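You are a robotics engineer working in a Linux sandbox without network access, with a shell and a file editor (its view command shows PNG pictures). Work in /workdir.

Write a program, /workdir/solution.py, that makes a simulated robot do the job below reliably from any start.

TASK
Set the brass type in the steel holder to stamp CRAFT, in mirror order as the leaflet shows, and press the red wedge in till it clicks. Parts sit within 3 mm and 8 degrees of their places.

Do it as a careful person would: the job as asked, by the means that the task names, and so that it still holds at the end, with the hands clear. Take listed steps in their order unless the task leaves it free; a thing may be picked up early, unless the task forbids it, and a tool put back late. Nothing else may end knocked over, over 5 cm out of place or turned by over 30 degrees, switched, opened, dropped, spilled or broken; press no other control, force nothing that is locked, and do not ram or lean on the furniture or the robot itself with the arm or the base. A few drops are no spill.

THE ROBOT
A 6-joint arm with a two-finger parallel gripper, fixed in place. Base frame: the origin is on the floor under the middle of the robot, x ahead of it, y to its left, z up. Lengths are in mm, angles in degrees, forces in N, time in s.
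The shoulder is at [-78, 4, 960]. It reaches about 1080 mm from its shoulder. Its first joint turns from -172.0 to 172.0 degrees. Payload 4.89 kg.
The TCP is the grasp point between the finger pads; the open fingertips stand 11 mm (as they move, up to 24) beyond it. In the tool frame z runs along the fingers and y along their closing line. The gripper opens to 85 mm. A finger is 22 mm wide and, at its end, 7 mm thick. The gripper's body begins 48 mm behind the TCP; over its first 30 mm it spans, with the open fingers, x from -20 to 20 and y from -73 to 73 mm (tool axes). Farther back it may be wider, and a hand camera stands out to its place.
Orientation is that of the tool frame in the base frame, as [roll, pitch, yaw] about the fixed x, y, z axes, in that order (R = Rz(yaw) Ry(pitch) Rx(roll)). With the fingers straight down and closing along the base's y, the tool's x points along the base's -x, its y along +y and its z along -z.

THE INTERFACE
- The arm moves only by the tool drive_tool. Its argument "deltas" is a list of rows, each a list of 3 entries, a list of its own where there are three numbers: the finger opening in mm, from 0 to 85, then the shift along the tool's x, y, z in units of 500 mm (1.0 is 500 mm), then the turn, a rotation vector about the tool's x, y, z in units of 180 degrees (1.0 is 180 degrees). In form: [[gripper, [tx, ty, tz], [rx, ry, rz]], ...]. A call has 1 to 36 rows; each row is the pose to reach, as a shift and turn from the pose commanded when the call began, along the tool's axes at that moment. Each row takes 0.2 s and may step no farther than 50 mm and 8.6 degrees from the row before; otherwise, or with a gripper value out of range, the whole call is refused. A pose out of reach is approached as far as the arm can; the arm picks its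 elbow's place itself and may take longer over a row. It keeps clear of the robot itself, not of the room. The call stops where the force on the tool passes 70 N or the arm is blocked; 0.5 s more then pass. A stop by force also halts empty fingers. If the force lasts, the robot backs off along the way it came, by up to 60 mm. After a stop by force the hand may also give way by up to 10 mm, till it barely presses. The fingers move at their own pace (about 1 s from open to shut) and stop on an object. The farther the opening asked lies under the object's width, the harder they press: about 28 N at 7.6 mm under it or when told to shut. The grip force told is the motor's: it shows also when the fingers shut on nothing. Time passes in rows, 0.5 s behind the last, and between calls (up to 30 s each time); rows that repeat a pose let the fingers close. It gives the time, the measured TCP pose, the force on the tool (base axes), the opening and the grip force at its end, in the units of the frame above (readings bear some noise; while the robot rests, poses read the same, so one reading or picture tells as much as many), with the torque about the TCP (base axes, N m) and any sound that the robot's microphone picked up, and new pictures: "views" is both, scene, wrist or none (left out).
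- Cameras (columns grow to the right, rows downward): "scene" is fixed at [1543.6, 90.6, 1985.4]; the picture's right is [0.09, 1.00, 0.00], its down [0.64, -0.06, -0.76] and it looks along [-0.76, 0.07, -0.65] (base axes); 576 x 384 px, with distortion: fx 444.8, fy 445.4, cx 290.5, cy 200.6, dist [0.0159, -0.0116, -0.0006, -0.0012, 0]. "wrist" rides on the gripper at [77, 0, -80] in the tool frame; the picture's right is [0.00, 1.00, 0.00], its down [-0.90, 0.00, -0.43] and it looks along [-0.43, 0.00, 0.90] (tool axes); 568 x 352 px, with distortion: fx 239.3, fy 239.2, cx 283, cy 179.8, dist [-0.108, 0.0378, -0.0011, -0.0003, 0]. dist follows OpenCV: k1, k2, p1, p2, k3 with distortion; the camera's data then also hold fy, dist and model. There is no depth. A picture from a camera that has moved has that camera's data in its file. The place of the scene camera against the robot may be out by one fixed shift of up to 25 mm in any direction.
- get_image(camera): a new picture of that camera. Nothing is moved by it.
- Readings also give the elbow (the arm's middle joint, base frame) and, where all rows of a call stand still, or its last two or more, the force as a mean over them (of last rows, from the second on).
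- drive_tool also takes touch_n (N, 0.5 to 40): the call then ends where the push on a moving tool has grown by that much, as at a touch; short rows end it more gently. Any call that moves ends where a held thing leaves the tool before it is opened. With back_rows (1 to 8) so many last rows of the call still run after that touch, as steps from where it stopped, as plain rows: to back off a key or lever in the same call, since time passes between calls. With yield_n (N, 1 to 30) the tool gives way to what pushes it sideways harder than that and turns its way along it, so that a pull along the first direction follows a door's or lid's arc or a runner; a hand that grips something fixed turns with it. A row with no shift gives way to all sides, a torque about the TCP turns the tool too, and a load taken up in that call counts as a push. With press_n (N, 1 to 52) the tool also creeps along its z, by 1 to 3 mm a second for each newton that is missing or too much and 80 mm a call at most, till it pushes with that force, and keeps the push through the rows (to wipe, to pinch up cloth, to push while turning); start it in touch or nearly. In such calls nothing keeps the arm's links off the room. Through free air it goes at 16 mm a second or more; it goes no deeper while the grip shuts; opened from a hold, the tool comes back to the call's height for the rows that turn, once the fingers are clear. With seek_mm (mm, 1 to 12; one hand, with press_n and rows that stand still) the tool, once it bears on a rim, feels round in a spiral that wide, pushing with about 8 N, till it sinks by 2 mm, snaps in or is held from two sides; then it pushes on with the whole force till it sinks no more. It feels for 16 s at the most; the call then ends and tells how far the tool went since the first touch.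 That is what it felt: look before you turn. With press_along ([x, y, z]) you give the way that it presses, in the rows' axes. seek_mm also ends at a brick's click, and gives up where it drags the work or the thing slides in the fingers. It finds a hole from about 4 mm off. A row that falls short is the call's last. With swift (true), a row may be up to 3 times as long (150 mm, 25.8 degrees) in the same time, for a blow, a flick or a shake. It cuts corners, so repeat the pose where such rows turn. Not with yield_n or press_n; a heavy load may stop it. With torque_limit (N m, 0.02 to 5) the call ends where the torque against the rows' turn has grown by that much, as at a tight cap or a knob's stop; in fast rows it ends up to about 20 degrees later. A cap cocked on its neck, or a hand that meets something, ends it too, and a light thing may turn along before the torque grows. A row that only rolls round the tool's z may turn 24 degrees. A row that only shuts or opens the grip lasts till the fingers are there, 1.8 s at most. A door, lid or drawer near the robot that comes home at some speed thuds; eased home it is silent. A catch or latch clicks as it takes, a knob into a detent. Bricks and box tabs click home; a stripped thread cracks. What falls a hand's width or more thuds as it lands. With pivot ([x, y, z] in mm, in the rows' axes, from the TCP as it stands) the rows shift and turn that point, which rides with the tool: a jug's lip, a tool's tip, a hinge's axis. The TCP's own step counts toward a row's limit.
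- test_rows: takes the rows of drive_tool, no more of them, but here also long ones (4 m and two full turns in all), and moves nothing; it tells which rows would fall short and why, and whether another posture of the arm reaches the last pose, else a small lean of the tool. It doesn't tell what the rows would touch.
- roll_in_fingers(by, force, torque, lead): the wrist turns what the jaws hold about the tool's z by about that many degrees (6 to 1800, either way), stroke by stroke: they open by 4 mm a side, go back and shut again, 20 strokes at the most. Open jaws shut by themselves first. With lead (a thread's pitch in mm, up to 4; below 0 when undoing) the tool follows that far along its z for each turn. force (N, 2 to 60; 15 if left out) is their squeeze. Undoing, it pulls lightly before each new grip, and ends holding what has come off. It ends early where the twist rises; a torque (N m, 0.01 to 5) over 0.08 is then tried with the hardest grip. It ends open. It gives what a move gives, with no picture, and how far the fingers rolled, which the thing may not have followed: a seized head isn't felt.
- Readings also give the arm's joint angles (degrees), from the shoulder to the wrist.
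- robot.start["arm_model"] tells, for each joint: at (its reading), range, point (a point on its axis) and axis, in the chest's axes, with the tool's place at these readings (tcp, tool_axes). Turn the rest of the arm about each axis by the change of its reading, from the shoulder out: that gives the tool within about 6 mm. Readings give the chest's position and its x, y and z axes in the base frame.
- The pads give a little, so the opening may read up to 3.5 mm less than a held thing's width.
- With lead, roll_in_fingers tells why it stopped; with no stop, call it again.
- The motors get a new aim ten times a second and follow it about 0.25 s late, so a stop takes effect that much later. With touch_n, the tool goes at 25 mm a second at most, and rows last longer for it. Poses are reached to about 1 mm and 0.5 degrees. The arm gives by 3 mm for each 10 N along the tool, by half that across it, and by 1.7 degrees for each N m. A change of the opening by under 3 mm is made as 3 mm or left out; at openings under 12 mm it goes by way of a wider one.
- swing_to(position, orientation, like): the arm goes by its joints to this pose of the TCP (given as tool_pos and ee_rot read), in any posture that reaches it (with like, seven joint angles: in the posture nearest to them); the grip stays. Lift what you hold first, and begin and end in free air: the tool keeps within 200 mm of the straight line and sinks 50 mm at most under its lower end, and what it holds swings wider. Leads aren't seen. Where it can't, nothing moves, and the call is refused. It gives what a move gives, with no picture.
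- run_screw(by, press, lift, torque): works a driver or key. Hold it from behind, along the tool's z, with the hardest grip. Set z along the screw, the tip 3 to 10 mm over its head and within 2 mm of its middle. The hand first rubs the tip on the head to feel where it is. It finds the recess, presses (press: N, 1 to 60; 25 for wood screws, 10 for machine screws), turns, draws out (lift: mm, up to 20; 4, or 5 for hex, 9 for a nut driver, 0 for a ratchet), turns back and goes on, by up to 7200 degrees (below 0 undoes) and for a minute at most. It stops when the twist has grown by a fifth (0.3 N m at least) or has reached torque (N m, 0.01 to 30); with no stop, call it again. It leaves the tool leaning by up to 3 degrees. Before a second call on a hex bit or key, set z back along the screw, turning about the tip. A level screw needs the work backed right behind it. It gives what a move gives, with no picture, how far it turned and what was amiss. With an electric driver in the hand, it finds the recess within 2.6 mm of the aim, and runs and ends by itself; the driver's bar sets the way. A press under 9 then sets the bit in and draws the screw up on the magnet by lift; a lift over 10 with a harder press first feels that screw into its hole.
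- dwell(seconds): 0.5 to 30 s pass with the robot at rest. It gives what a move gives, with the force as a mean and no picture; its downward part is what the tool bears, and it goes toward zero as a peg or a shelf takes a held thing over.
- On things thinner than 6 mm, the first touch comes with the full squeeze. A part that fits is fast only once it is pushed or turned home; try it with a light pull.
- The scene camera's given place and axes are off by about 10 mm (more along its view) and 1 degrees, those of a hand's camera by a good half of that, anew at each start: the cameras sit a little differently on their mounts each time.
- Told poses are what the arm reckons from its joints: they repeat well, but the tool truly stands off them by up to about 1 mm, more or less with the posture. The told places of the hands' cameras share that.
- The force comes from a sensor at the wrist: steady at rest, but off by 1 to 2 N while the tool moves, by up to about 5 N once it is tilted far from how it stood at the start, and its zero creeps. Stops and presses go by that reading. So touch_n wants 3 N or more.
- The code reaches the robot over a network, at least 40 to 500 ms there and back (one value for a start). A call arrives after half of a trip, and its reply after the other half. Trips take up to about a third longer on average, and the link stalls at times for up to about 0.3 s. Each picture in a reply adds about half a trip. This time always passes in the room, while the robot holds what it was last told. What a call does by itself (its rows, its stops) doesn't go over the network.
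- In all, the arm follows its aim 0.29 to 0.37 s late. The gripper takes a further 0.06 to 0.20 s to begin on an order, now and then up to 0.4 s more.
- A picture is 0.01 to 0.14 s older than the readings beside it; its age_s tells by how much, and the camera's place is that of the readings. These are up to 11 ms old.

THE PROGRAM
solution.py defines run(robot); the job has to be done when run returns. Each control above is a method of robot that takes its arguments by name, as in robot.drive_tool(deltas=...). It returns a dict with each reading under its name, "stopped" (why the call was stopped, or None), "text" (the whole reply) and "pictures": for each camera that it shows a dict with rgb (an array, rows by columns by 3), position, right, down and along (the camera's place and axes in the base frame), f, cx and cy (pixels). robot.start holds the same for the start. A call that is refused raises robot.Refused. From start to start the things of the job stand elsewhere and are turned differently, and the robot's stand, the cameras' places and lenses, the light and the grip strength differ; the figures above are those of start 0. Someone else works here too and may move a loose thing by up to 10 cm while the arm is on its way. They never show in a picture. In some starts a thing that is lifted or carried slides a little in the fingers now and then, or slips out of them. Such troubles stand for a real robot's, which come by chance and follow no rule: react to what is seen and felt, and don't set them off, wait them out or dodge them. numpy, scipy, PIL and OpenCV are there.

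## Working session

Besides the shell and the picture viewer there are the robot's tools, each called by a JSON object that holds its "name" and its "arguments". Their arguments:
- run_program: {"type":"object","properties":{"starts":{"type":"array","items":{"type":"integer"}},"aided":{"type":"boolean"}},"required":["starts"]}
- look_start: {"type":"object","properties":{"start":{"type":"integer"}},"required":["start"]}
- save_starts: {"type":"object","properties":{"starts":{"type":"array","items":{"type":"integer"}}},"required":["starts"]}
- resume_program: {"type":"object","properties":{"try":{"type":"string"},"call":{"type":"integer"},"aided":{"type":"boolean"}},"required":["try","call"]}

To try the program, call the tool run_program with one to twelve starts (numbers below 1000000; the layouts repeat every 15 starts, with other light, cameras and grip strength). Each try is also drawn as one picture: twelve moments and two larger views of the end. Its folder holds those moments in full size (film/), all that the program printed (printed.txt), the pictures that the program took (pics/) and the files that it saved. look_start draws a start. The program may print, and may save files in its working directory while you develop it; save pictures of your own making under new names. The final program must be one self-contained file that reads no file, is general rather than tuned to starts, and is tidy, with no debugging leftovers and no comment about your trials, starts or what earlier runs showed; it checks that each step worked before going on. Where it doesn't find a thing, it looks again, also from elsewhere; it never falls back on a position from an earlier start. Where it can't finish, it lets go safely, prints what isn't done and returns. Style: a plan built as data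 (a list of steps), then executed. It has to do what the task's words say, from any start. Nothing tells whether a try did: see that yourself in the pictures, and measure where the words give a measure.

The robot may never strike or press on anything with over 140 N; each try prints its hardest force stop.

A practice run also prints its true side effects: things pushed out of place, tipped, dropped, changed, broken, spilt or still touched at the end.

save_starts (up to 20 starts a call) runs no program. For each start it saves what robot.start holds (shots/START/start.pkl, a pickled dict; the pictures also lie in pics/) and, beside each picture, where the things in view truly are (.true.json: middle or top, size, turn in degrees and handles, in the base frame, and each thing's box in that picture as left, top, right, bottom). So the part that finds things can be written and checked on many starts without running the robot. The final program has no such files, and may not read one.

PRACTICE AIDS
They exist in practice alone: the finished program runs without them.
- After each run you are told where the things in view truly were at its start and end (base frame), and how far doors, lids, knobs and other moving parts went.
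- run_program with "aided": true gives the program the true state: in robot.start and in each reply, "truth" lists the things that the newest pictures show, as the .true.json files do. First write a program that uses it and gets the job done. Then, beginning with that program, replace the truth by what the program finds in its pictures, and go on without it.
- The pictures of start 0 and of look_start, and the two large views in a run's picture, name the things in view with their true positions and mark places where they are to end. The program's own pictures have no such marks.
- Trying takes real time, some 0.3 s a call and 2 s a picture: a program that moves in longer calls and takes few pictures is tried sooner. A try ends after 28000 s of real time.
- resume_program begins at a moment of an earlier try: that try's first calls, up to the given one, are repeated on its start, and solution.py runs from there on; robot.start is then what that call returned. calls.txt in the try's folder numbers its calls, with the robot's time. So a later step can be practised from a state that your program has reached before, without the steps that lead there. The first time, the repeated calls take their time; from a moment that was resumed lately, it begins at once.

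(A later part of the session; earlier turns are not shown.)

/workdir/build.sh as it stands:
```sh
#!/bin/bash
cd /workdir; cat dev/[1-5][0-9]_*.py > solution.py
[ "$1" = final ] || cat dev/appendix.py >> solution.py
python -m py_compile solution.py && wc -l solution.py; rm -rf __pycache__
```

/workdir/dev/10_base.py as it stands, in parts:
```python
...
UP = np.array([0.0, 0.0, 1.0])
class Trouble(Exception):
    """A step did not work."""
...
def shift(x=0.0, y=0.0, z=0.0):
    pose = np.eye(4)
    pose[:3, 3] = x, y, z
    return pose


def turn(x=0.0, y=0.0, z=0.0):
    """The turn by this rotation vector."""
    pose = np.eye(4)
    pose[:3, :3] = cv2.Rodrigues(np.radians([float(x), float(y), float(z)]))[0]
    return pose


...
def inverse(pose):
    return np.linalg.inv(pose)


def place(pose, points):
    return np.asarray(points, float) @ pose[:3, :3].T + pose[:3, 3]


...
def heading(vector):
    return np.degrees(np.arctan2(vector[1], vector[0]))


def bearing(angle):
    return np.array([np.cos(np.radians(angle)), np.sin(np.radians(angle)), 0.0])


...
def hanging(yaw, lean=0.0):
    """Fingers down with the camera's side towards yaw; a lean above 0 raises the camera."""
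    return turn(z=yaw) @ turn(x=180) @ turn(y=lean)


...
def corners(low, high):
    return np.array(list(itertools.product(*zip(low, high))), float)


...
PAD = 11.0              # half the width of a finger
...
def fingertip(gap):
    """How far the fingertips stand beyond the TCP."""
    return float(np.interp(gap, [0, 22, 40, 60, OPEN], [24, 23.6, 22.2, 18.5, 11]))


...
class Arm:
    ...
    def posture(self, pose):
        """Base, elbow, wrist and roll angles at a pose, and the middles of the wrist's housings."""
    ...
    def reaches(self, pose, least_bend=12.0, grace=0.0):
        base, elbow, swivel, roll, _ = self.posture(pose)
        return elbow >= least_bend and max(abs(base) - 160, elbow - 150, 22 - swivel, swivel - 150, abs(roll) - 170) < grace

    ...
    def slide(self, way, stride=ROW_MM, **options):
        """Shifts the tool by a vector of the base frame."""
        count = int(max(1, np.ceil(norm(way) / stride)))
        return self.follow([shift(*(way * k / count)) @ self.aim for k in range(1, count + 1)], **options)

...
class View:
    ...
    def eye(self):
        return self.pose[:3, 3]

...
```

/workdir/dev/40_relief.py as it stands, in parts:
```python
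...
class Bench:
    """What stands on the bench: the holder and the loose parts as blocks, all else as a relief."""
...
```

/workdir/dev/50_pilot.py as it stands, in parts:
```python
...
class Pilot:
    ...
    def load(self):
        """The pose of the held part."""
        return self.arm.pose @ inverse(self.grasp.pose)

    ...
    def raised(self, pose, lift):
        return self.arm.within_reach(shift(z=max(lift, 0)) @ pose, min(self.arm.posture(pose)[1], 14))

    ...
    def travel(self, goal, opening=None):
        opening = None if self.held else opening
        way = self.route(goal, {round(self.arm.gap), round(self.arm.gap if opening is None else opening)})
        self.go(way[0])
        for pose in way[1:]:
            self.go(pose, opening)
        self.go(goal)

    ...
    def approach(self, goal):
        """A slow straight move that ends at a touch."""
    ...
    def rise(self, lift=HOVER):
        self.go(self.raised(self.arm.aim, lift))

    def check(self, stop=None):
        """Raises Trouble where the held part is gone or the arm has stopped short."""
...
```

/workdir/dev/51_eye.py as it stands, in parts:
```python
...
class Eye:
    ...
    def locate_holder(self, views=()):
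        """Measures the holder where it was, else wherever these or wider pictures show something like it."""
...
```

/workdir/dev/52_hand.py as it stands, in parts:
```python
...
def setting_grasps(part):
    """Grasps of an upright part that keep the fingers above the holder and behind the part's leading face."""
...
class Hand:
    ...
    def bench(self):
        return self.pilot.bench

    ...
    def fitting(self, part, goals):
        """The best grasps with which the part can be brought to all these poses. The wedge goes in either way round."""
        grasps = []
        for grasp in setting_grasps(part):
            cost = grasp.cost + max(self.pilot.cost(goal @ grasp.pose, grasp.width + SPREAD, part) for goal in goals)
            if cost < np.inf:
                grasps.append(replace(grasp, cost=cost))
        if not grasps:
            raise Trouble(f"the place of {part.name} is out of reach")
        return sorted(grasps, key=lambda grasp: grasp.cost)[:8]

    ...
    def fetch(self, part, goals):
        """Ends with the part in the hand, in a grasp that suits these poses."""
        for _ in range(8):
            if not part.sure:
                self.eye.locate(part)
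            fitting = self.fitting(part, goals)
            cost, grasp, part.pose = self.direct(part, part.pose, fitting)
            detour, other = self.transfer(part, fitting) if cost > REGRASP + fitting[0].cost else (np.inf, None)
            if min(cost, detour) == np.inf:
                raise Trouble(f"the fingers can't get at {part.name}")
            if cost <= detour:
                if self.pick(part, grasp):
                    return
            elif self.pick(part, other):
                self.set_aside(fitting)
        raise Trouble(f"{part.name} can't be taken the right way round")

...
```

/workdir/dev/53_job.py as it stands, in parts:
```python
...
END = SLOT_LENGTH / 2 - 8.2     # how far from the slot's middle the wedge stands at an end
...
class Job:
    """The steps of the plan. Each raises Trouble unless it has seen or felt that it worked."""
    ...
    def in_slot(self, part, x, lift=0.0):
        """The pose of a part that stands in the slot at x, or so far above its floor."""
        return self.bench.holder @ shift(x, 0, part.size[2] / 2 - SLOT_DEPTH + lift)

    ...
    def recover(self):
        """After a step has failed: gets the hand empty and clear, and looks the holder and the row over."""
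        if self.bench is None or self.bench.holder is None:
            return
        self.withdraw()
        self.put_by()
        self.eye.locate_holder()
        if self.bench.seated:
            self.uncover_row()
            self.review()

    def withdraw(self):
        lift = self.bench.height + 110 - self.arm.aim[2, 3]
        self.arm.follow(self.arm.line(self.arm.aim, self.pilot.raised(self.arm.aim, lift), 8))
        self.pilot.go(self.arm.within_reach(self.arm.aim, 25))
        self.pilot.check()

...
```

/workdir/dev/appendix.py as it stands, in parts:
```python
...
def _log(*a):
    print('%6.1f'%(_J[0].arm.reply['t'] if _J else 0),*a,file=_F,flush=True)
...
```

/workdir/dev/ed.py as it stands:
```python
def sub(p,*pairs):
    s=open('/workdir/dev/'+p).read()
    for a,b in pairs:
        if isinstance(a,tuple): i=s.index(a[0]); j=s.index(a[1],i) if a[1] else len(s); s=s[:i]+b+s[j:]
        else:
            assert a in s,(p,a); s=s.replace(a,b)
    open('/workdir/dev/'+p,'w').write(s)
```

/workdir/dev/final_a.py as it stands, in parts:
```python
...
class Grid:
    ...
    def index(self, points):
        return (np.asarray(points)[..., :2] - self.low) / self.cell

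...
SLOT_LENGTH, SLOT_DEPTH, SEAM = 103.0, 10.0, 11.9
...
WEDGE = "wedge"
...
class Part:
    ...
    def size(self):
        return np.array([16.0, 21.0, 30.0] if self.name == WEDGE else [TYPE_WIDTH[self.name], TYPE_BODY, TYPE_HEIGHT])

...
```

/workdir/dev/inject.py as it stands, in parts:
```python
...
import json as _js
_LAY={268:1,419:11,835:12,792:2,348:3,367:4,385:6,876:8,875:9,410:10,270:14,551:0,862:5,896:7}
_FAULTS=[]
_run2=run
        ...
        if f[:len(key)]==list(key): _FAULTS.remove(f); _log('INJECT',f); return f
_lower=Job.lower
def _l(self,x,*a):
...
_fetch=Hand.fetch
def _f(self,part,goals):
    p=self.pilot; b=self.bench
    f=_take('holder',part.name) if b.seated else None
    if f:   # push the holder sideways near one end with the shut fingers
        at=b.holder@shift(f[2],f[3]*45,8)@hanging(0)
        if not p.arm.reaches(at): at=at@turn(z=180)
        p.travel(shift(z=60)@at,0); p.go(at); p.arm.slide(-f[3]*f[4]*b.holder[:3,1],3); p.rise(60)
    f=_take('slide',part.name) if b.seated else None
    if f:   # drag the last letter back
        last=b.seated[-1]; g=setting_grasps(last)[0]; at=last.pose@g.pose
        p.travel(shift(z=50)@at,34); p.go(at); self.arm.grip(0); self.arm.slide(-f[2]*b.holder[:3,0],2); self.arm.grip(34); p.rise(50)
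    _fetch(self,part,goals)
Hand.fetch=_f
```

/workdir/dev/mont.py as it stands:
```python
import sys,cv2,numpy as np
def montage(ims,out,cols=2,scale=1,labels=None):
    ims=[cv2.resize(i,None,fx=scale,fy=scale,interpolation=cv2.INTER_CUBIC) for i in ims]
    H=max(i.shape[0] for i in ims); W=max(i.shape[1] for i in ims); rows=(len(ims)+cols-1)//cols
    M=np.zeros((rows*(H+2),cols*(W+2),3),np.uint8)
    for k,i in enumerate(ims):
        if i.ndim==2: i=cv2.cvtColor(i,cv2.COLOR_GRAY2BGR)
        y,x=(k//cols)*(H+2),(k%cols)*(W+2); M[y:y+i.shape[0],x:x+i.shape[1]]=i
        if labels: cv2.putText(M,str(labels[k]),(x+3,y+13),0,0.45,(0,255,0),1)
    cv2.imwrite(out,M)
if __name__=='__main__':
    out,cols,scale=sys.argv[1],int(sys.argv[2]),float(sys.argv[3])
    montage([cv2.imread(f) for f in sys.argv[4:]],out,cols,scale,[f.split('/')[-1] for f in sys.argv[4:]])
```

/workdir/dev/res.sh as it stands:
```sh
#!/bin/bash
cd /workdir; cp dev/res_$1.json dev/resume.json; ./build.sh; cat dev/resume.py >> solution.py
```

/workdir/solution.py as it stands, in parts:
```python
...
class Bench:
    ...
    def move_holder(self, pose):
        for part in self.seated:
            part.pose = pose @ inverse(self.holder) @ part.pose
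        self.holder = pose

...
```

View /workdir/runs/032_start206/film.png

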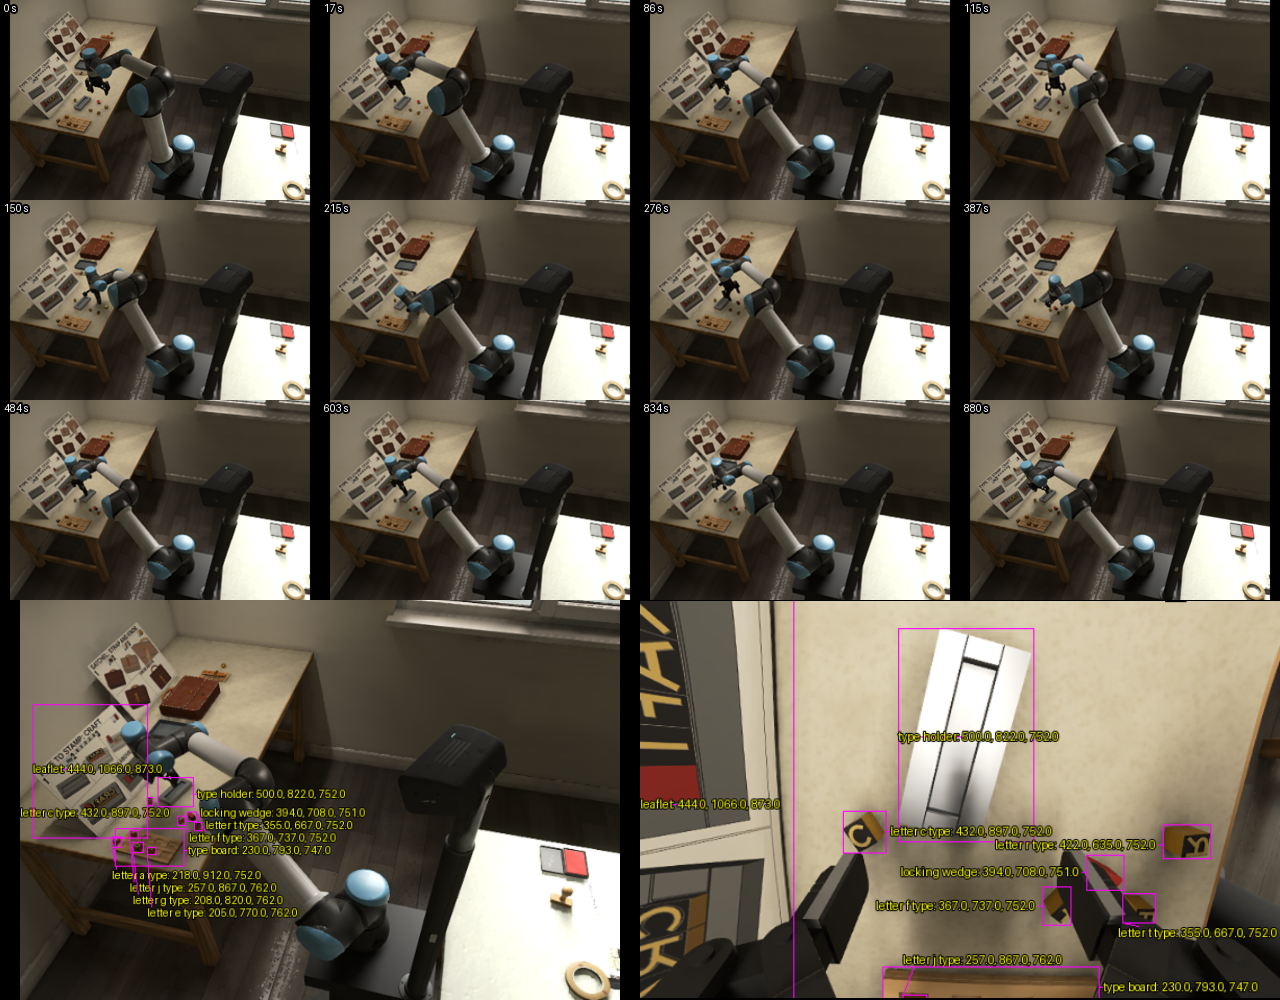

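```bash
cd /workdir && python - <<'EOF'
exec(open('dev/ed.py').read())
sub('52_hand.py',
("""        if not grasps:
            raise Trouble(f"the place of {part.name} is out of reach")
        return sorted(""","""        return sorted("""),
("""            fitting = self.fitting(part, goals)
            cost, grasp""","""            if not (fitting := self.fitting(part, goals)):
                raise Trouble(f"the place of {part.name} is out of reach")
            cost, grasp"""))
sub('50_pilot.py',
("""        opening = None if self.held else opening
""","""        if not self.arm.reaches(goal, 3, 3):
            raise Trouble("the place is out of reach")
        opening = None if self.held else opening
"""))
sub('53_job.py',
("""        self.eye.locate_holder()
        if self.bench.seated:
""","""        self.eye.locate_holder()
        self.draw_in()
        if self.bench.seated:
"""),
("""    def withdraw(self):
""","""    def draw_in(self):
        \"\"\"Where the holder has been moved out of easy reach, hooks the shut fingers in its slot and draws it nearer.\"\"\"
        pilot, wedge = self.pilot, self.bench.parts[WEDGE]
        for _ in range(6):
            outward = bearing(self.arm.outward(self.bench.holder[:3, 3])[0])
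            ends = [shift(*2 * outward) @ self.in_slot(wedge, side * END, 6) for side in (1, -1)]
            easy = any(abs(grasp.lean) < 10 and all(self.arm.reaches(end @ grasp.pose) for end in ends)
                       for grasp in setting_grasps(wedge))
            if easy or not (hooks := self.hooks(outward)):
                return
            _, pose, way = min(hooks, key=lambda hook: hook[0])
            pilot.travel(pilot.raised(pose, 40), 0)
            pilot.approach(pose)
            stop = self.arm.slide(30 * way, 2, touch_n=30.0)
            self.arm.slide(-5 * way, 2)
            pilot.rise(40)
            self.eye.locate_holder()
            pilot.check(stop)

    def hooks(self, outward):
        \"\"\"The ways to draw the holder along one of its axes: the cost, the pose of the hand, and the direction.\"\"\"
        holder, hooks = self.bench.holder, []
        row_end = SLOT_LENGTH / 2 - sum(part.size[0] for part in self.bench.seated)
        for angle, yaw, lean in itertools.product(range(0, 360, 90), (0, 180), (0, 8, 15, 22, 30, 36)):
            way, x = holder[:3, :3] @ bearing(angle), min(33 * bearing(angle)[0], row_end - 15)
            depth = (SLOT_DEPTH - 1.5 - PAD * np.sin(np.radians(lean))) / np.cos(np.radians(lean))
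            pose = holder @ shift(x) @ turn(*-lean * bearing(angle - 90)) @ hanging(yaw) @ shift(z=depth - fingertip(0))
            cost = 0.1 * lean + 10 * way @ outward + self.pilot.cost(shift(z=SLOT_DEPTH + 3) @ pose, 0, None)
            if way @ outward < -0.4 and x > 14 - SLOT_LENGTH / 2 and cost < np.inf:
                hooks.append((cost, pose, way))
        return hooks

    def withdraw(self):
"""))
EOF
cat > /tmp/r.py <<'EOF'
import types
exec(open('dev/load.py').read())
st=pickle.load(open('shots/146/start.pkl','rb'))
job=Job(types.SimpleNamespace(start=st)); arm=job.arm
def easy(self):
    wedge=self.bench.parts[WEDGE]
    outward = bearing(self.arm.outward(self.bench.holder[:3, 3])[0])
    ends = [shift(*2 * outward) @ self.in_slot(wedge, side * END, 6) for side in (1, -1)]
    return any(abs(grasp.lean) < 10 and all(self.arm.reaches(end @ grasp.pose) for end in ends) for grasp in setting_grasps(wedge)),outward
b=job.pilot.bench=Bench(np.array([400,700,740.]),740.,np.array([[0,0,740.]]),arm.foot)
for L,(x,y,a) in {0:(551,744,-71),11:(419,825,-11),7:(896,-369,66),8:(876,-365,-121),12:(835,-408,2),4:(367,844,102),9:(875,-337,-91)}.items():
    b.holder=shift(x,y,764)@turn(z=a); print(L,easy(job)[0],end='; ')
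print()
for r in (930,970,1015):
  for rel in (0,30,45,60,90,-60):
    b.holder=shift(*(arm.foot*[1,1,0]+r*bearing(60)+764*UP))@turn(z=60+rel); e,o=easy(job); h=job.hooks(o)
    if h:
        c,p,w=min(h,key=lambda k:k[0]); q=inverse(b.holder)@p
        tips=place(q,corners((-11,-7,24),(11,7,24))[::2])
        print(r,rel,e,'cost %.1f'%c,'z',p[:3,2],'way.o %.2f'%(w@o),'bend %.0f'%arm.posture(p)[1],'tips',tips.min(0),tips.max(0))
    else: print(r,rel,e,'NONE')
EOF
python /tmp/r.py
```

```text
0 True; 11 True; 7 True; 8 True; 12 True; 4 True; 9 True; 
930 0 False cost -5.0 z [-0.  0. -1.] way.o -1.00 bend 30 tips [-44.   -7.   -8.5] [-22.    7.   -8.5]
930 30 False cost -3.5 z [-0.    0.14 -0.99] way.o -0.87 bend 42 tips [-42.91  -7.    -8.5 ] [-21.13   7.    -5.44]
930 45 False cost -2.2 z [ 0.25  0.07 -0.97] way.o -0.71 bend 36 tips [-11.    -8.28  -7.46] [11.    5.25 -3.84]
930 60 False cost -3.8 z [ 0.22  0.13 -0.97] way.o -0.87 bend 41 tips [-11.    -8.28  -7.46] [11.    5.25 -3.84]
930 90 False cost -5.2 z [ 0.13  0.22 -0.97] way.o -1.00 bend 45 tips [-11.    -8.28  -7.46] [11.    5.25 -3.84]
930 -60 False cost -3.8 z [ 0.    0.26 -0.97] way.o -0.87 bend 41 tips [-11.    -5.25  -7.46] [11.    8.28 -3.84]
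970 0 False cost -4.2 z [ 0.13  0.22 -0.97] way.o -1.00 bend 42 tips [-42.11  -7.    -8.5 ] [-20.86   7.    -2.81]
970 30 False cost -2.8 z [-0.    0.26 -0.97] way.o -0.87 bend 36 tips [-42.11  -7.    -8.5 ] [-20.86   7.    -2.81]
970 45 False cost -1.5 z [ 0.48  0.13 -0.87] way.o -0.71 bend 35 tips [-11.    -7.79  -6.5 ] [11.    4.33  0.5 ]
970 60 False cost -3.3 z [ 0.32  0.19 -0.93] way.o -0.87 bend 33 tips [-11.    -8.26  -7.  ] [11.    4.72 -1.76]
970 90 False cost -4.9 z [ 0.19  0.32 -0.93] way.o -1.00 bend 40 tips [-11.    -8.26  -7.  ] [11.    4.72 -1.76]
970 -60 False cost -3.4 z [ 0.    0.37 -0.93] way.o -0.87 bend 34 tips [-11.    -4.72  -7.  ] [11.    8.26 -1.76]
1015 0 False cost -3.3 z [ 0.19  0.32 -0.93] way.o -1.00 bend 34 tips [-41.43  -7.    -8.5 ] [-21.03   7.    -0.26]
1015 30 False cost -1.3 z [-0.    0.5  -0.87] way.o -0.87 bend 37 tips [-40.79  -7.    -8.5 ] [-21.74   7.     2.5 ]
1015 45 False cost 1.4 z [-0.15  0.57 -0.81] way.o -0.71 bend 31 tips [-40.42  -7.    -8.5 ] [-22.62   7.     4.43]
1015 60 False cost -2.1 z [ 0.51  0.29 -0.81] way.o -0.87 bend 29 tips [-11.    -7.14  -6.15] [11.    4.19  2.08]
1015 90 False cost -4.1 z [ 0.29  0.51 -0.81] way.o -1.00 bend 39 tips [-11.    -7.14  -6.15] [11.    4.19  2.08]
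1015 -60 False cost -2.4 z [ 0.    0.59 -0.81] way.o -0.87 bend 32 tips [-11.    -4.19  -6.15] [11.    7.14  2.08]
```

{"name": "save_starts", "arguments": {"starts": [206]}}

```text
shots/206: start.pkl, pics/000_scene.true.json, pics/000_wrist.true.json
```

```bash
cd /workdir && awk '$2>380 && $2<392' runs/032_start206/calls.txt | tr '\n' ';'; grep "examine wedge" runs/032_start206/dev.log | tail -1 | cut -c1-200; echo '{"run":"032_start206","start":206,"sweep":8,"holder":[498.4,821.8,765,165.8],"seated":"","done":1,"loose":{"wedge":[394,708,751]}}' > dev/res_206.json; dev/res.sh 206
```

```text
166 383.0 s drive_tool;167 383.2 s get_image;168 386.9 s drive_tool;169 387.1 s get_image;170 390.1 s drive_tool; 386.9       examine wedge [393.7 707.5 751. ] -> True [[392.4 708.3 751.5] yaw -27.7 tilt 90.0]TRUE [394.0, 708.0, 751.0] yaw -28.0 tilt 90
1976 solution.py
```

{"name": "resume_program", "arguments": {"try": "032_start206", "call": 169, "aided": true}}

```text
start 206: the program ran to its end; ended at 1074 s after 340 calls; force stops 0; side effects: none; picture: runs/034_start206/film.png
truly, at the start (base frame, mm): type holder middle [419.0, 825.0, 752.0], turned -11.0 degrees; letter c type middle [432.0, 897.0, 752.0], turned 120.0 degrees; letter r type middle [422.0, 635.0, 752.0], turned -176.0 degrees; letter a type middle [218.0, 912.0, 752.0], turned 71.0 degrees; letter f type middle [367.0, 737.0, 752.0], turned -129.0 degrees; letter t type middle [355.0, 667.0, 752.0], turned -93.0 degrees; locking wedge middle [460.0, 715.0, 748.0], turned -139.0 degrees; letter e type middle [205.0, 770.0, 762.0], turned -4.0 degrees; type board middle [230.0, 793.0, 747.0], turned -4.0 degrees; letter g type middle [208.0, 820.0, 762.0],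 turned 176.0 degrees; letter j type middle [257.0, 867.0, 762.0], turned -4.0 degrees
truly, at the end (base frame, mm): type holder middle [494.0, 802.0, 752.0], turned -14.0 degrees; letter c type middle [536.0, 792.0, 766.0], turned -14.0 degrees; letter r type middle [518.0, 796.0, 766.0], turned -14.0 degrees; letter a type middle [499.0, 800.0, 766.0], turned -14.0 degrees; letter f type middle [483.0, 805.0, 766.0], turned -14.0 degrees; letter t type middle [469.0, 809.0, 766.0], turned -14.0 degrees; locking wedge middle [452.0, 813.0, 769.0], turned -13.0 degrees; letter j type middle [257.0, 867.0, 762.0], turned -4.0 degrees; type board middle [230.0, 793.0, 747.0], turned -4.0 degrees; leaflet middle [444.0, 1066.0, 873.0], turned -5.0 degrees; letter g type middle [208.0, 820.0, 762.0], turned 176.0 degrees; letter e type middle [205.0, 770.0, 762.0], turned -4.0 degrees; scrap tray middle [850.0, 1010.0, 752.0], turned 0.0 degrees
Could not feel which end of the slot takes the wedge: the place of wedge is out of reach.
Could not set C: C slipped out of the fingers.
CRAFT is set and the wedge has clicked.
```

```bash
cd /workdir && grep -E "fit_holder|recover|STOP" runs/034_start206/dev.log | head -6 | cut -c1-170
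python - <<'EOF'
s=open('dev/inject.py').read()
old=s[s.index("_FAULTS=[]"):s.index("_lower=Job.lower")]
new='''_FAULTS=[]; _LOADED=[]
def _take(*key):
    if not _LOADED:
        x,y=_J[0].bench.holder[:2,3]
        lay=min(_LAY,key=lambda k:abs(k[0]-x)+abs(k[1]-y)); lay=_LAY[lay]
        _FAULTS[:]=_js.load(open('/workdir/dev/faults.json')).get(str(lay),[]); _LOADED.append(1); _log('LAYOUT',lay,_FAULTS)
    for f in _FAULTS:
        if f[:len(key)]==list(key): _FAULTS.remove(f); _log('INJECT',f); return f
'''
s=s.replace(old,new)
s=s.replace("_LAY={268:1,419:11,835:12,792:2,348:3,367:4,385:6,876:8,875:9,410:10,270:14,551:0,862:5,896:7}",
"_LAY={(268,764):1,(419,825):11,(835,-408):12,(792,-300):2,(348,760):3,(367,844):4,(385,774):6,(876,-365):8,(875,-337):9,(410,785):10,(270,797):14,(551,744):0,(862,-250):5,(896,-369):7,(422,622):13}")
s=s.replace("""    _fetch(self,part,goals)""","""    f=_take('shove',part.name)
    if f:   # push the holder outward (or inward) with the fingers in its slot
        j=_J[0]; o=bearing(self.arm.outward(b.holder[:3,3])[0]); sg=np.sign(f[2])
        w=max((b.holder[:3,:3]@bearing(a) for a in range(0,360,90)),key=lambda w:sg*w@o)
        ang=heading(b.holder[:3,:3].T@w); back=ang+180 if sg>0 else ang
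        x=33*bearing(ang)[0] if not b.seated else min(33*bearing(ang)[0],51.5-sum(q.size[0] for q in b.seated)-15)
        best=None
        for yaw in (0,180):
            at=b.holder@shift(x)@turn(*-30*bearing(back-90))@hanging(yaw)@shift(z=3.5-fingertip(0))
            c=p.cost(shift(z=13)@at,0,None)
            if best is None or c<best[0]: best=(c,at)
        at=best[1]; p.travel(shift(z=40)@at,0); p.approach(at); self.arm.slide(abs(f[2])*w,3); self.arm.slide(-4*w); p.rise(40)
        raise Trouble('injected shove')
    _fetch(self,part,goals)""")
open('dev/inject.py','w').write(s)
EOF
grep -h "holder" runs/02[0-9]_start*/dev.log | grep -o "TRUE \[[0-9.]*, [-0-9.]*" | sort | uniq -c | sort -rn | awk '{print $1,$3,$4}' | head -30 | tr '\n' ';'
```

```text
 444.0 recover  ...
 458.0     fit_holder -> ([[498.4 821.9 765. ] yaw 165.7 tilt 0.0], 0.81) TRUE [500.0, 822.0, 752.0] yaw -14.0 tilt 0
 485.3     fit_holder -> ([[497.4 819.6 765. ] yaw 165.6 tilt 0.0], 0.29) TRUE [494.0, 802.0, 752.0] yaw -14.0 tilt 0
 509.2     fit_holder -> ([[492.8 801.9 765. ] yaw 165.7 tilt 0.0], 0.88) TRUE [494.0, 802.0, 752.0] yaw -14.0 tilt 0
 598.1     fit_holder -> ([[492.8 801.9 765. ] yaw 165.6 tilt 0.0], 0.87) TRUE [494.0, 802.0, 752.0] yaw -14.0 tilt 0
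 629.9     fit_holder -> ([[492.9 802.3 765. ] yaw 165.7 tilt 0.0], 0.63) TRUE [494.0, 802.0, 752.0] yaw -14.0 tilt 0
116 [348.0, 737.0;110 [875.0, -338.0;106 [367.0, 844.0;90 [419.0, 825.0;74 [551.0, 744.0;51 [269.0, 764.0;50 [896.0, -368.0;49 [876.0, -365.0;39 [792.0, -264.0;39 [268.0, 764.0;36 [862.0, -250.0;36 [384.0, 774.0;35 [347.0, 737.0;31 [875.0, -366.0;28 [550.0, 744.0;25 [896.0, -369.0;20 [384.0, 773.0;20 [366.0, 844.0;18 [367.0, 845.0;17 [411.0, 784.0;16 [836.0, -407.0;12 [422.0, 844.0;8 [875.0, -337.0;8 [862.0, -251.0;8 [392.0, 855.0;7 [385.0, 774.0;5 [835.0, -407.0;4 [876.0, -366.0;4 [835.0, -408.0;4 [392.0, 854.0;
```

```bash
cd /workdir && python - <<'EOF'
exec(open('dev/ed.py').read())
sub('53_job.py',("""            pilot.rise(40)
            self.eye.locate_holder()
""","""            pilot.rise(40)
            self.bench.move_holder(shift(*22 * way) @ self.bench.holder)
            self.eye.locate_holder()
"""))
EOF
sed -i 's/(792,-300):2,(348,760):3/(792,-264):2,(348,737):3/' dev/inject.py
echo '{"7":[["shove","wedge",90]],"4":[["shove","wedge",70]],"0":[["shove","wedge",85]],"11":[["shove","wedge",-75]],"9":[["shove","A",50]]}' > dev/faults.json; ./build.sh && cat dev/inject.py >> solution.py
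```

```text
1977 solution.py
```

{"name": "run_program", "arguments": {"starts": [217,214,225,221,219], "aided": true}}

```text
start 217: the program ran to its end; ended at 684 s after 341 calls; force stops 0; side effects: none; picture: runs/035_start217/film.png
truly, at the start (base frame, mm): type holder middle [896.0, -369.0, 752.0], turned 66.0 degrees; letter c type middle [709.0, -250.0, 752.0], turned -143.0 degrees; letter r type middle [818.0, -15.0, 752.0], turned -151.0 degrees; letter a type middle [964.0, -122.0, 752.0], turned 102.0 degrees; letter f type middle [714.0, -202.0, 752.0], turned 154.0 degrees; letter t type middle [879.0, -204.0, 752.0], turned 166.0 degrees; locking wedge middle [817.0, -193.0, 748.0], turned -8.0 degrees
truly, at the end (base frame, mm): type holder middle [878.0, -362.0, 752.0], turned 67.0 degrees; letter c type middle [895.0, -322.0, 766.0], turned 67.0 degrees; letter r type middle [888.0, -339.0, 766.0], turned 67.0 degrees; letter a type middle [880.0, -357.0, 766.0], turned 67.0 degrees; letter f type middle [874.0, -372.0, 766.0], turned 67.0 degrees; letter t type middle [868.0, -386.0, 766.0], turned 67.0 degrees; locking wedge middle [862.0, -402.0, 769.0], turned -113.0 degrees; letter j type middle [915.0, -118.0, 762.0], turned -90.0 degrees; leaflet middle [1144.0, -275.0, 873.0], turned -87.0 degrees; cracked strap middle [1064.0, -594.0, 746.0], turned -82.0 degrees; type board middle [840.0, -95.0, 747.0], turned -90.0 degrees; letter g type middle [865.0, -72.0, 762.0], turned 90.0 degrees; letter e type middle [815.0, -72.0, 762.0], turned -90.0 degrees; scrap tray middle [1060.0, -700.0, 752.0], turned -90.0 degrees
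Could not feel which end of the slot takes the wedge: injected shove.
CRAFT is set and the wedge has clicked.

start 214: the program ran to its end; ended at 3555 s after 1916 calls; force stops 0; side effects: none; picture: runs/035_start214/film.png
truly, at the start (base frame, mm): type holder middle [367.0, 844.0, 752.0], turned 102.0 degrees; letter c type middle [468.0, 811.0, 752.0], turned -126.0 degrees; letter r type middle [188.0, 635.0, 752.0], turned -126.0 degrees; letter a type middle [332.0, 741.0, 752.0], turned 28.0 degrees; letter f type middle [371.0, 636.0, 752.0], turned -153.0 degrees; letter t type middle [275.0, 804.0, 752.0], turned 97.0 degrees; locking wedge middle [400.0, 706.0, 748.0], turned -90.0 degrees; letter e type middle [172.0, 765.0, 762.0], turned 0.0 degrees
truly, at the end (base frame, mm): type holder middle [360.0, 852.0, 752.0], turned 107.0 degrees; letter c type middle [468.0, 811.0, 752.0], turned -126.0 degrees; letter r type middle [188.0, 635.0, 752.0], turned -126.0 degrees; letter a type middle [332.0, 741.0, 752.0], turned 28.0 degrees; letter f type middle [371.0, 636.0, 752.0], turned -153.0 degrees; letter t type middle [275.0, 804.0, 752.0], turned 97.0 degrees; locking wedge middle [300.0, 650.0, 755.0], turned -30.0 degrees; letter j type middle [218.0, 865.0, 762.0], turned 0.0 degrees; leaflet middle [390.0, 1053.0, 873.0], turned -5.0 degrees; type board middle [195.0, 790.0, 747.0], turned 0.0 degrees; letter g type middle [172.0, 815.0, 762.0], turned -180.0 degrees; letter e type middle [172.0, 765.0, 762.0], turned 0.0 degrees; cracked strap middle [694.0, 1014.0, 746.0], turned 8.0 degrees

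Could not feel which end of the slot takes the wedge: the wedge did not meet the slot's end.
Could not feel which end of the slot takes the wedge: the wedge did not meet the slot's end.
Could not feel which end of the slot takes the wedge: the wedge did not meet the slot's end.
Could not feel which end of the slot takes the wedge: the wedge did not meet the slot's end.
Could not feel which end of the slot takes the wedge: the wedge did not meet the slot's end.
Could not feel which end of the slot takes the wedge: wedge does not go into the slot.
Could not feel which end of the slot takes the wedge: the wedge did not meet the slot's floor.
Could not feel which end of the slot takes the wedge: the wedge did not meet the slot's end.
Could not feel which end of the slot takes the wedge: the wedge did not meet the slot's end.
Could not feel which end of the slot takes the wedge: the wedge did not meet the slot's end.
Could not feel which end of the slot takes the wedge: the wedge did not meet the slot's end.
Could not feel which end of the slot takes the wedge: the wedge did not meet the slot's end.
Could not feel which end of the slot takes the wedge: the wedge did not meet the slot's end.
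Could not feel which end of the slot takes the wedge: the wedge did not meet the slot's end.
Could not feel which end of the slot takes the wedge: the wedge did not meet the slot's end.
Could not feel which end of the slot takes the wedge: the wedge did not meet the slot's end.
Could not feel which end of the slot takes the wedge: the wedge did not meet the slot's end.
Could not feel which end of the slot takes the wedge: the wedge did not meet the slot's end.
Could not feel which end of the slot takes the wedge: the wedge did not meet the slot's floor.
Could not feel which end of the slot takes the wedge: the wedge did not meet the slot's end.
Could not feel which end of the slot takes the wedge: the wedge did not meet the slot's end.
Could not feel which end of the slot takes the wedge: the wedge did not meet the slot's end.
Could not feel which end of the slot takes the wedge: the wedge did not meet the slot's end.
Could not feel which end of the slot takes the wedge: wedge does not go into the slot.
Could not feel which end of the slot takes the wedge: the wedge did not meet the slot's end.
Not done: feel which end of the slot takes the wedge; stand the wedge aside; set C; set R; set A; set F; set T; put the wedge in; press the wedge till it clicks; look the work over.

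start 225: the program ran to its end; ended at 615 s after 339 calls; force stops 0; side effects: none; picture: runs/035_start225/film.png
truly, at the start (base frame, mm): type holder middle [551.0, 744.0, 752.0], turned -71.0 degrees; letter c type middle [367.0, 589.0, 752.0], turned -153.0 degrees; letter r type middle [268.0, 589.0, 752.0], turned -178.0 degrees; letter a type middle [336.0, 688.0, 752.0], turned 26.0 degrees; letter f type middle [448.0, 625.0, 752.0], turned -33.0 degrees; letter t type middle [373.0, 852.0, 752.0], turned 147.0 degrees; locking wedge middle [393.0, 784.0, 748.0], turned 153.0 degrees
truly, at the end (base frame, mm): type holder middle [552.0, 745.0, 752.0], turned -71.0 degrees; letter c type middle [566.0, 704.0, 766.0], turned -71.0 degrees; letter r type middle [559.0, 721.0, 766.0], turned -71.0 degrees; letter a type middle [553.0, 740.0, 766.0], turned -71.0 degrees; letter f type middle [547.0, 756.0, 766.0], turned -71.0 degrees; letter t type middle [543.0, 769.0, 766.0], turned -71.0 degrees; locking wedge middle [537.0, 786.0, 769.0], turned 109.0 degrees; leaflet middle [476.0, 1014.0, 873.0], turned 7.0 degrees; letter j type middle [268.0, 815.0, 762.0], turned 0.0 degrees; cracked strap middle [744.0, 964.0, 746.0], turned 8.0 degrees; type board middle [245.0, 740.0, 747.0], turned 0.0 degrees; letter g type middle [222.0, 765.0, 762.0], turned -180.0 degrees; letter e type middle [222.0, 715.0, 762.0], turned 0.0 degrees; scrap tray middle [850.0, 960.0, 752.0], turned 0.0 degrees
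Could not feel which end of the slot takes the wedge: injected shove.
CRAFT is set and the wedge has clicked.

start 221: the program ran to its end; ended at 772 s after 405 calls; force stops 0; side effects: none; picture: runs/035_start221/film.png
truly, at the start (base frame, mm): type holder middle [419.0, 825.0, 752.0], turned -11.0 degrees; letter c type middle [432.0, 897.0, 752.0], turned 120.0 degrees; letter r type middle [422.0, 635.0, 752.0], turned -176.0 degrees; letter a type middle [218.0, 912.0, 752.0], turned 71.0 degrees; letter f type middle [367.0, 737.0, 752.0], turned -129.0 degrees; letter t type middle [355.0, 667.0, 752.0], turned -93.0 degrees; locking wedge middle [460.0, 715.0, 748.0], turned -139.0 degrees
truly, at the end (base frame, mm): type holder middle [418.0, 821.0, 752.0], turned -11.0 degrees; letter c type middle [460.0, 812.0, 766.0], turned -11.0 degrees; letter r type middle [442.0, 816.0, 766.0], turned -11.0 degrees; letter a type middle [423.0, 819.0, 766.0], turned -11.0 degrees; letter f type middle [406.0, 822.0, 766.0], turned -11.0 degrees; letter t type middle [392.0, 825.0, 766.0], turned -11.0 degrees; locking wedge middle [375.0, 829.0, 769.0], turned 170.0 degrees; letter j type middle [257.0, 867.0, 762.0], turned -4.0 degrees; type board middle [230.0, 793.0, 747.0], turned -4.0 degrees; letter g type middle [208.0, 820.0, 762.0], turned 176.0 degrees; letter e type middle [205.0, 770.0, 762.0], turned -4.0 degrees; leaflet middle [444.0, 1066.0, 873.0], turned -5.0 degrees; cracked strap middle [744.0, 1014.0, 746.0], turned 8.0 degrees
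Could not feel which end of the slot takes the wedge: injected shove.
CRAFT is set and the wedge has clicked.

start 219: the program ran to its end; ended at 755 s after 364 calls; force stops 0; side effects: none; picture: runs/035_start219/film.png
truly, at the start (base frame, mm): type holder middle [875.0, -337.0, 752.0], turned -91.0 degrees; letter c type middle [851.0, -233.0, 752.0], turned -92.0 degrees; letter r type middle [703.0, -81.0, 752.0], turned -72.0 degrees; letter a type middle [791.0, -411.0, 752.0], turned -177.0 degrees; letter f type middle [684.0, -269.0, 752.0], turned 28.0 degrees; letter t type middle [787.0, -272.0, 752.0], turned 39.0 degrees; locking wedge middle [703.0, -187.0, 748.0], turned -2.0 degrees
truly, at the end (base frame, mm): type holder middle [877.0, -338.0, 752.0], turned -91.0 degrees; letter c type middle [876.0, -381.0, 766.0], turned -92.0 degrees; letter r type middle [876.0, -363.0, 766.0], turned -92.0 degrees; letter a type middle [876.0, -343.0, 766.0], turned -92.0 degrees; letter f type middle [877.0, -326.0, 766.0], turned -92.0 degrees; letter t type middle [877.0, -312.0, 766.0], turned -92.0 degrees; locking wedge middle [878.0, -294.0, 769.0], turned 89.0 degrees; letter j type middle [915.0, -118.0, 762.0], turned -90.0 degrees; leaflet middle [1103.0, -247.0, 873.0], turned -92.0 degrees; type board middle [840.0, -95.0, 747.0], turned -90.0 degrees; letter g type middle [865.0, -72.0, 762.0], turned 90.0 degrees; letter e type middle [815.0, -72.0, 762.0], turned -90.0 degrees; scrap tray middle [1060.0, -700.0, 752.0], turned -90.0 degrees
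Could not set A: injected shove.
CRAFT is set and the wedge has clicked.
```

```bash
cd /workdir && for s in 217 225 221 219; do echo == $s; grep -A12 INJECT runs/035_start$s/dev.log | grep -E "INJECT|STOP|fit_holder|feel" | cut -c1-190; done; echo == 214;  grep -v look runs/035_start214/dev.log | sed -n 8,75p | cut -c1-200 | grep -v "guess_pose\|locate\|transfer"
```

```text
== 217
  90.9 INJECT ['shove', 'wedge', 90]
 124.8     fit_holder -> ([[ 897.5 -369.9  765. ] yaw 67.1 tilt 0.0], 0.75) TRUE [898.0, -370.0, 752.0] yaw 67.0 tilt 0
 150.1     fit_holder -> ([[ 877.9 -361.6  765. ] yaw 67.4 tilt 0.0], 0.85) TRUE [878.0, -362.0, 752.0] yaw 67.0 tilt 0
== 225
  90.1 INJECT ['shove', 'wedge', 85]
 119.5     fit_holder -> ([[550.8 745.2 764.9] yaw 109.3 tilt 0.0], 0.80) TRUE [552.0, 745.0, 752.0] yaw -71.0 tilt 0
== 221
  96.0 INJECT ['shove', 'wedge', -75]
 126.4     fit_holder -> ([[417.1 820.1 764.3] yaw 169.2 tilt 0.0], 0.83) TRUE [418.0, 821.0, 752.0] yaw -11.0 tilt 0
== 219
 461.6 INJECT ['shove', 'A', 50]
 489.3     fit_holder -> ([[ 876.  -338.5  765.1] yaw -91.6 tilt 0.0], 0.91) TRUE [877.0, -338.0, 752.0] yaw -91.0 tilt 0
 496.5   fit_holder -> ([[ 875.9 -338.5  765.1] yaw -91.6 tilt 0.0], 0.84) TRUE [877.0, -338.0, 752.0] yaw -91.0 tilt 0
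== 214
  96.1   leads wedge (v0, v1, v2, v3..) [327.2 724.8 739.6] -> ([398.2 704.3 749.6], [ 171.3 1130.9  749.6]) 
  96.1 find_catch  ...
  96.1 LAYOUT 4 [['shove', 'wedge', 70]]
  96.1 INJECT ['shove', 'wedge', 70]
 109.8 find_catch  RAISED Trouble('injected shove')
 109.8 recover  ...
 111.4   put_by  ...
 125.9     fit_holder -> ([[368.9 837.  763.6] yaw 101.3 tilt 0.0], 0.61) TRUE [366.0, 853.0, 752.0] yaw 101.0 tilt 0
 125.9 find_catch  ...
 156.2       examine wedge [398.2 704.3 749.6] -> True [[400.  704.8 747.6] yaw 89.3 tilt 90.0]TRUE [400.0, 706.0, 748.0] yaw -90.0 tilt 90
 168.9       refit wedge v26  q 0.008 (array([ 0. , -0.1, -0.1]), array([-0.5,  0. ,  0. ])) [[400.1 704.7 747.6] yaw 89.8 tilt 90.0] TRUE [400.0, 706.0, 748.0] yaw -90.0 tilt 90
 172.6       refit wedge v27  q 0.004 (array([ 0. , -0.2, -0.2]), array([ 0., -0., -0.])) [[400.3 704.4 747.6] yaw 89.8 tilt 90.0] TRUE [400.0, 706.0, 748.0] yaw -90.0 tilt 90
 174.0       refit wedge v28  q 0.005 (array([ 0. , -0.1, -0. ]), array([ 0.,  0., -0.])) [[400.4 704.4 747.6] yaw 89.8 tilt 90.0] TRUE [400.0, 706.0, 748.0] yaw -90.0 tilt 90
 178.5     pick wedge G([[-20.5   0.   11.8] yaw -0.0 tilt 120.0] w21 c3.2 dn60) -> True gap 21.1
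 195.8       feel [ -0.  -0. -18.] -> True [318.2 650.3 765.4] F [-0.6, 0.0, 0.7] slot [-169.1  106.6  -15. ]
 200.4     set_aside -> None 
 232.1       examine wedge [297.6 650.3 753.6] -> True [[297.5 649.2 754.6] yaw -0.3 tilt 0.0]TRUE [297.0, 650.0, 755.0] yaw 0.0 tilt 0
 238.1       refit wedge v37  q 0.011 (array([-0.5,  0.2,  0. ]), array([0. , 0. , 0.7])) [[297.1 649.4 754.6] yaw 0.4 tilt 0.0] TRUE [297.0, 650.0, 755.0] yaw 0.0 tilt 0
 241.7       refit wedge v38  q 0.009 (array([ 0.3, -0.1,  0. ]), array([0. , 0. , 0.2])) [[297.4 649.3 754.6] yaw 0.5 tilt 0.0] TRUE [297.0, 650.0, 755.0] yaw 0.0 tilt 0
 245.4     pick wedge G([[-7.3 -0.  25.8] yaw 180.0 tilt 173.0] w21 c1.7 dn-7) -> True gap 21.1
 245.4   fetch -> None 
 245.4   lower 36.30 ...
 249.1     fit_holder -> ([[369.  837.  763.6] yaw 101.3 tilt 0.0], 0.68) TRUE [366.0, 853.0, 752.0] yaw 101.0 tilt 0
 249.1     refit wedge v39 hand q 0.010 (array([ 0.4, -0.9, -0. ]), array([-0., -0., -0.])) [[362.1 872.  810.3] yaw 101.2 tilt 0.3] TRUE [362.0, 873.0, 811.0] yaw 101.0 tilt 0
 254.0     feel [  0.4  -0.4 -13.3] 4.00 2.50 -> False [362.6 865.1 807.5] F [0.0, 0.5, 0.4] slot [36.3 -0.4 12.9]
 256.9     feel [ -0.  -0. -11.] 4.00 1.20 -> False [362.9 865.1 796.8] F [-0.1, -0.3, -0.8] slot [36.3 -0.7  2.2]
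 261.1     feel [-0. -0. -9.] 3.00 0.60 -> True [362.9 865.  794.5] F [-0.3, 0.0, 0.5] slot [36.2 -0.6 -0.1]
 269.5   feel [-3.1 15.7  0. ] 3.00 0.60 -> False [359.9 880.4 796.7] F [1.2, 0.3, 0.6] slot [51.9 -0.8  2.1]
 269.5 find_catch  RAISED Trouble("the wedge did not meet the slot's end")
 269.5 recover  ...
 273.1   put_by  ...
 285.3       feel [ -0.  -0. -18.] -> True [291.6 654.4 780.5] F [0.2, -0.2, 0.9] slot [-169.4  106.7  -14. ]
 289.8     set_aside -> None 
 299.3     fit_holder -> ([[368.9 836.8 763.6] yaw 101.4 tilt 0.0], 0.59) TRUE [366.0, 853.0, 752.0] yaw 101.0 tilt 0
 299.3 find_catch  ...
 328.4       examine wedge [297.7 649.9 754.6] -> True [[297.7 649.7 754.6] yaw 149.6 tilt 0.0]TRUE [297.0, 650.0, 755.0] yaw -30.0 tilt 0
 333.7       refit wedge v50  q 0.009 (array([-0.4,  0.2,  0. ]), array([0. , 0. , 0.2])) [[297.9 649.4 754.6] yaw 149.8 tilt 0.0] TRUE [297.0, 650.0, 755.0] yaw -30.0 tilt 0
 337.4       refit wedge v51  q 0.006 (array([-0.2,  0.1,  0. ]), array([0. , 0. , 0.3])) [[298.  649.2 754.6] yaw 150.1 tilt 0.0] TRUE [297.0, 650.0, 755.0] yaw -30.0 tilt 0
 338.8       refit wedge v52  q 0.007 (array([-0.2,  0.1,  0. ]), array([0. , 0. , 0.1])) [[298.1 649.  754.6] yaw 150.3 tilt 0.0] TRUE [297.0, 650.0, 755.0] yaw -30.0 tilt 0
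 343.4     pick wedge G([[-7.3 -0.  25.8] yaw 180.0 tilt 173.0] w21 c1.6 dn-7) -> True gap 21.1
 343.4   fetch -> None 
 343.4   lower 36.30 ...
 346.1     fit_holder -> ([[369.1 836.8 763.6] yaw 101.5 tilt 0.0], 0.67) TRUE [366.0, 853.0, 752.0] yaw 101.0 tilt 0
 346.1     refit wedge v53 hand q 0.006 (array([ 1.1, -0.8,  0. ]), array([ 0., -0.,  0.])) [[361.5 872.5 810.1] yaw 101.4 tilt 0.1] TRUE [361.0, 873.0, 811.0] yaw -79.0 tilt 0
 351.0     feel [ -0.    0.4 -13.5] 4.00 2.50 -> False [362.8 863.7 807.8] F [-0.2, 0.4, -0.1] slot [35.9 -0.  13.1]
 355.7     feel [ -0.  -0. -11.] 4.00 1.20 -> True [362.8 864.6 803.7] F [0.5, 1.1, 0.3] slot [36.9 -0.3  9. ]
 359.7     fit_holder -> ([[368.9 836.8 763.6] yaw 101.6 tilt 0.0], 0.65) TRUE [366.0, 853.0, 752.0] yaw 101.0 tilt 0
 359.7     refit wedge v54 hand q 0.009 (array([ 0.1, -0.1,  0. ]), array([0., 0., 0.])) [[360.5 871.6 810.7] yaw 101.4 tilt 0.1] TRUE [360.0, 872.0, 811.0] yaw -79.0 tilt 0
 364.7     feel [ -0.2   0.  -13.7] 4.00 2.50 -> False [361.2 863.9 807.9] F [0.1, 1.0, -0.1] slot [36.5  1.3 13.2]
 369.6     feel [ -0.  -0. -11.] 4.00 1.20 -> True [361.5 863.9 804.4] F [-0.2, 0.1, 0.7] slot [36.5  1.   9.7]
 373.7     fit_holder -> ([[368.9 836.8 763.6] yaw 101.5 tilt 0.0], 0.63) TRUE [366.0, 853.0, 752.0] yaw 101.0 tilt 0
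 373.7     refit wedge v55 hand q 0.013 (array([-0., -0.,  0.]), array([ 0., -0.,  0.])) [[360.8 871.2 810.3] yaw 101.4 tilt 0.1] TRUE [361.0, 872.0, 811.0] yaw -79.0 tilt 0
 378.6     feel [ -0.6   0.2 -14.5] 4.00 2.50 -> False [363.5 864.1 807.7] F [0.3, -0.2, 0.5] slot [36.2 -1.  13. ]
 381.6     feel [ -0.  -0. -11.] 4.00 1.20 -> False [363.7 864.3 796.4] F [-0.3, 0.0, -0.3] slot [36.4 -1.3  1.7]
 385.5     feel [-0. -0. -9.] 3.00 0.60 -> True [363.6 864.3 794.5] F [-0.1, 1.2, 0.6] slot [36.5 -1.2 -0.2]
```

```bash
cd /workdir && cat dev/30_holder.py
```

```text
# ---------------------------------------------------------------- the holder
# Its frame lies in the middle of its top, with x along the slot towards the word's first letter.

HOLDER = np.array([131.0, 60.0, 24.0])
SLOT_LENGTH, SLOT_DEPTH, SEAM = 103.0, 10.0, 11.9


@functools.lru_cache(maxsize=None)
def holder_edges():
    """Points on the lines of the holder's top, their normals, and whether each is a seam or an outline."""
    x, y = HOLDER[:2] / 2
    lines = [(0, y, x - 3, False), (1, x, y - 3, False), (0, SEAM, x - 3, True), (1, SLOT_LENGTH / 2 + 0.6, 9, True)]
    edges = [(np.roll([along, side * offset], axis), np.roll([0, side], axis), seam)
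             for axis, offset, half, seam in lines for side in (1, -1) for along in np.linspace(-half, half, int(half / 2))]
    points, normals, seams = map(np.array, zip(*edges))
    return np.c_[points, np.zeros(len(edges))], np.c_[normals, np.zeros(len(edges))], seams


def find_holders(views, height, grid):
    """Likely poses of the holder with its top at this height, best first."""
    tensor, count = np.zeros((grid.count, grid.count, 3), np.float32), 0
    for view in views:
        image, covered = grid.plan(view, cv2.GaussianBlur(np.sqrt(view.rgb + 4), (0, 0), 0.7), height)
        covered = cv2.erode(np.uint8(covered), np.ones((5, 5)))
        gx, gy = cv2.Sobel(image, -1, 1, 0) / 8, cv2.Sobel(image, -1, 0, 1) / 8
        moments = np.stack([(gx * gx).mean(-1), (gx * gy).mean(-1), (gy * gy).mean(-1)], -1)
        moments = cv2.GaussianBlur(moments, (0, 0), 0.8)
        tensor += moments / (moments[..., :1] + moments[..., 2:] + 0.03) * covered[..., None]
        count = count + covered
    tensor /= np.maximum(count, 1.5)[..., None]
    points, normals, seams = holder_edges()
    kinds = 2 * seams + (normals[:, 0] != 0)
    patch, yaws, scores = Grid((0, 0), 40 * grid.cell, grid.cell), np.arange(0, 180, 4), []
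    for yaw in yaws:
        c, s = bearing(2 * yaw)[:2]
        lengthwise = -c * (tensor[..., 0] - tensor[..., 2]) - 2 * s * tensor[..., 1]
        score = 1
        for kind, sign, weight in ((0, 1, 0.35), (1, -1, 0.2), (2, 1, 0.35), (3, -1, 0.1)):
            for side in (1, -1):
                chosen = points[(kinds == kind) & (normals.sum(1) == side)]
                kernel = np.zeros((patch.count, patch.count), np.float32)
                kernel[tuple(np.int32(np.round(patch.index(place(turn(z=yaw), chosen)))).T[::-1])] = 1 / len(chosen)
                score = score * np.maximum(cv2.filter2D(np.float32(sign * lengthwise), -1, kernel), 0.03) ** (weight / 2)
        scores.append(score)
    best, found = np.max(scores, 0), []
    for _ in range(4):
        row, column = np.unravel_index(best.argmax(), best.shape)
        yaw = yaws[np.argmax([score[row, column] for score in scores])]
        found.append(shift(*grid.point(row, column, height)) @ turn(z=yaw))
        cv2.circle(best, (int(column), int(row)), int(30 / grid.cell), 0, -1)
    return found


def edge_sightings(view, pose, reach, blocks):
    """The lines of the holder's top that should show, and where the picture has them: index, point and weight."""
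    points, normals, seams = holder_edges()
    offsets, along = np.arange(-reach - 2, reach + 2.01, 0.25), np.cross(normals, UP)
    strips = (points[:, None, None] + normals[:, None, None] * offsets[:, None]
              + along[:, None, None] * np.arange(-2.0, 2.1)[:, None, None])
    pixels = view.project(place(pose, strips))
    profiles = sample(np.sqrt(view.rgb + 4), pixels).mean(1)
    step = np.linalg.norm(profiles[:, 11:-5] - profiles[:, 5:-11], axis=-1) / 1.7
    grey = profiles.mean(-1)
    groove = np.minimum(grey[:, 2:-14], grey[:, 14:-2]) - grey[:, 8:-8]
    strength = ndimage.gaussian_filter1d(np.where(seams[:, None], groove, step), 1.0, axis=1)
    peaks = strength >= 0.8 * strength.max(1, keepdims=True)
    offset = (peaks * offsets[8:-8]).sum(1) / np.maximum(peaks.sum(1), 1)
    weight = np.clip(strength.max(1) / 0.5 - 0.3, 0, 1)
    index = np.flatnonzero(sample(view.shown(blocks), pixels).min((1, 2)) > 0.5)
    return index, place(pose, points + normals * offset[:, None])[index], weight[index]


def fit_holder(views, pose, blocks, reaches=(6, 4, 2, 1.25), slack=(5, 5, 0, 0, 0, 5)):
    """The holder's pose that fits its lines best, and the share of the lines that the pictures bear out."""
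    points, normals, _ = holder_edges()
    for reach in reaches:
        index, seen, weight = map(np.concatenate, zip(*(edge_sightings(view, pose, reach, blocks) for view in views)))

        def errors(at):
            return ((place(inverse(at), seen) - points[index]) * normals[index]).sum(1)

        pose = fit_pose(lambda at: 4 * weight * reach * np.tanh(2 * errors(at) / reach), pose, slack, heading(pose[:3, 0]))
    return pose, (weight * (np.abs(errors(pose)) < 0.8)).sum() / max(len(index), 0.4 * len(points))
```

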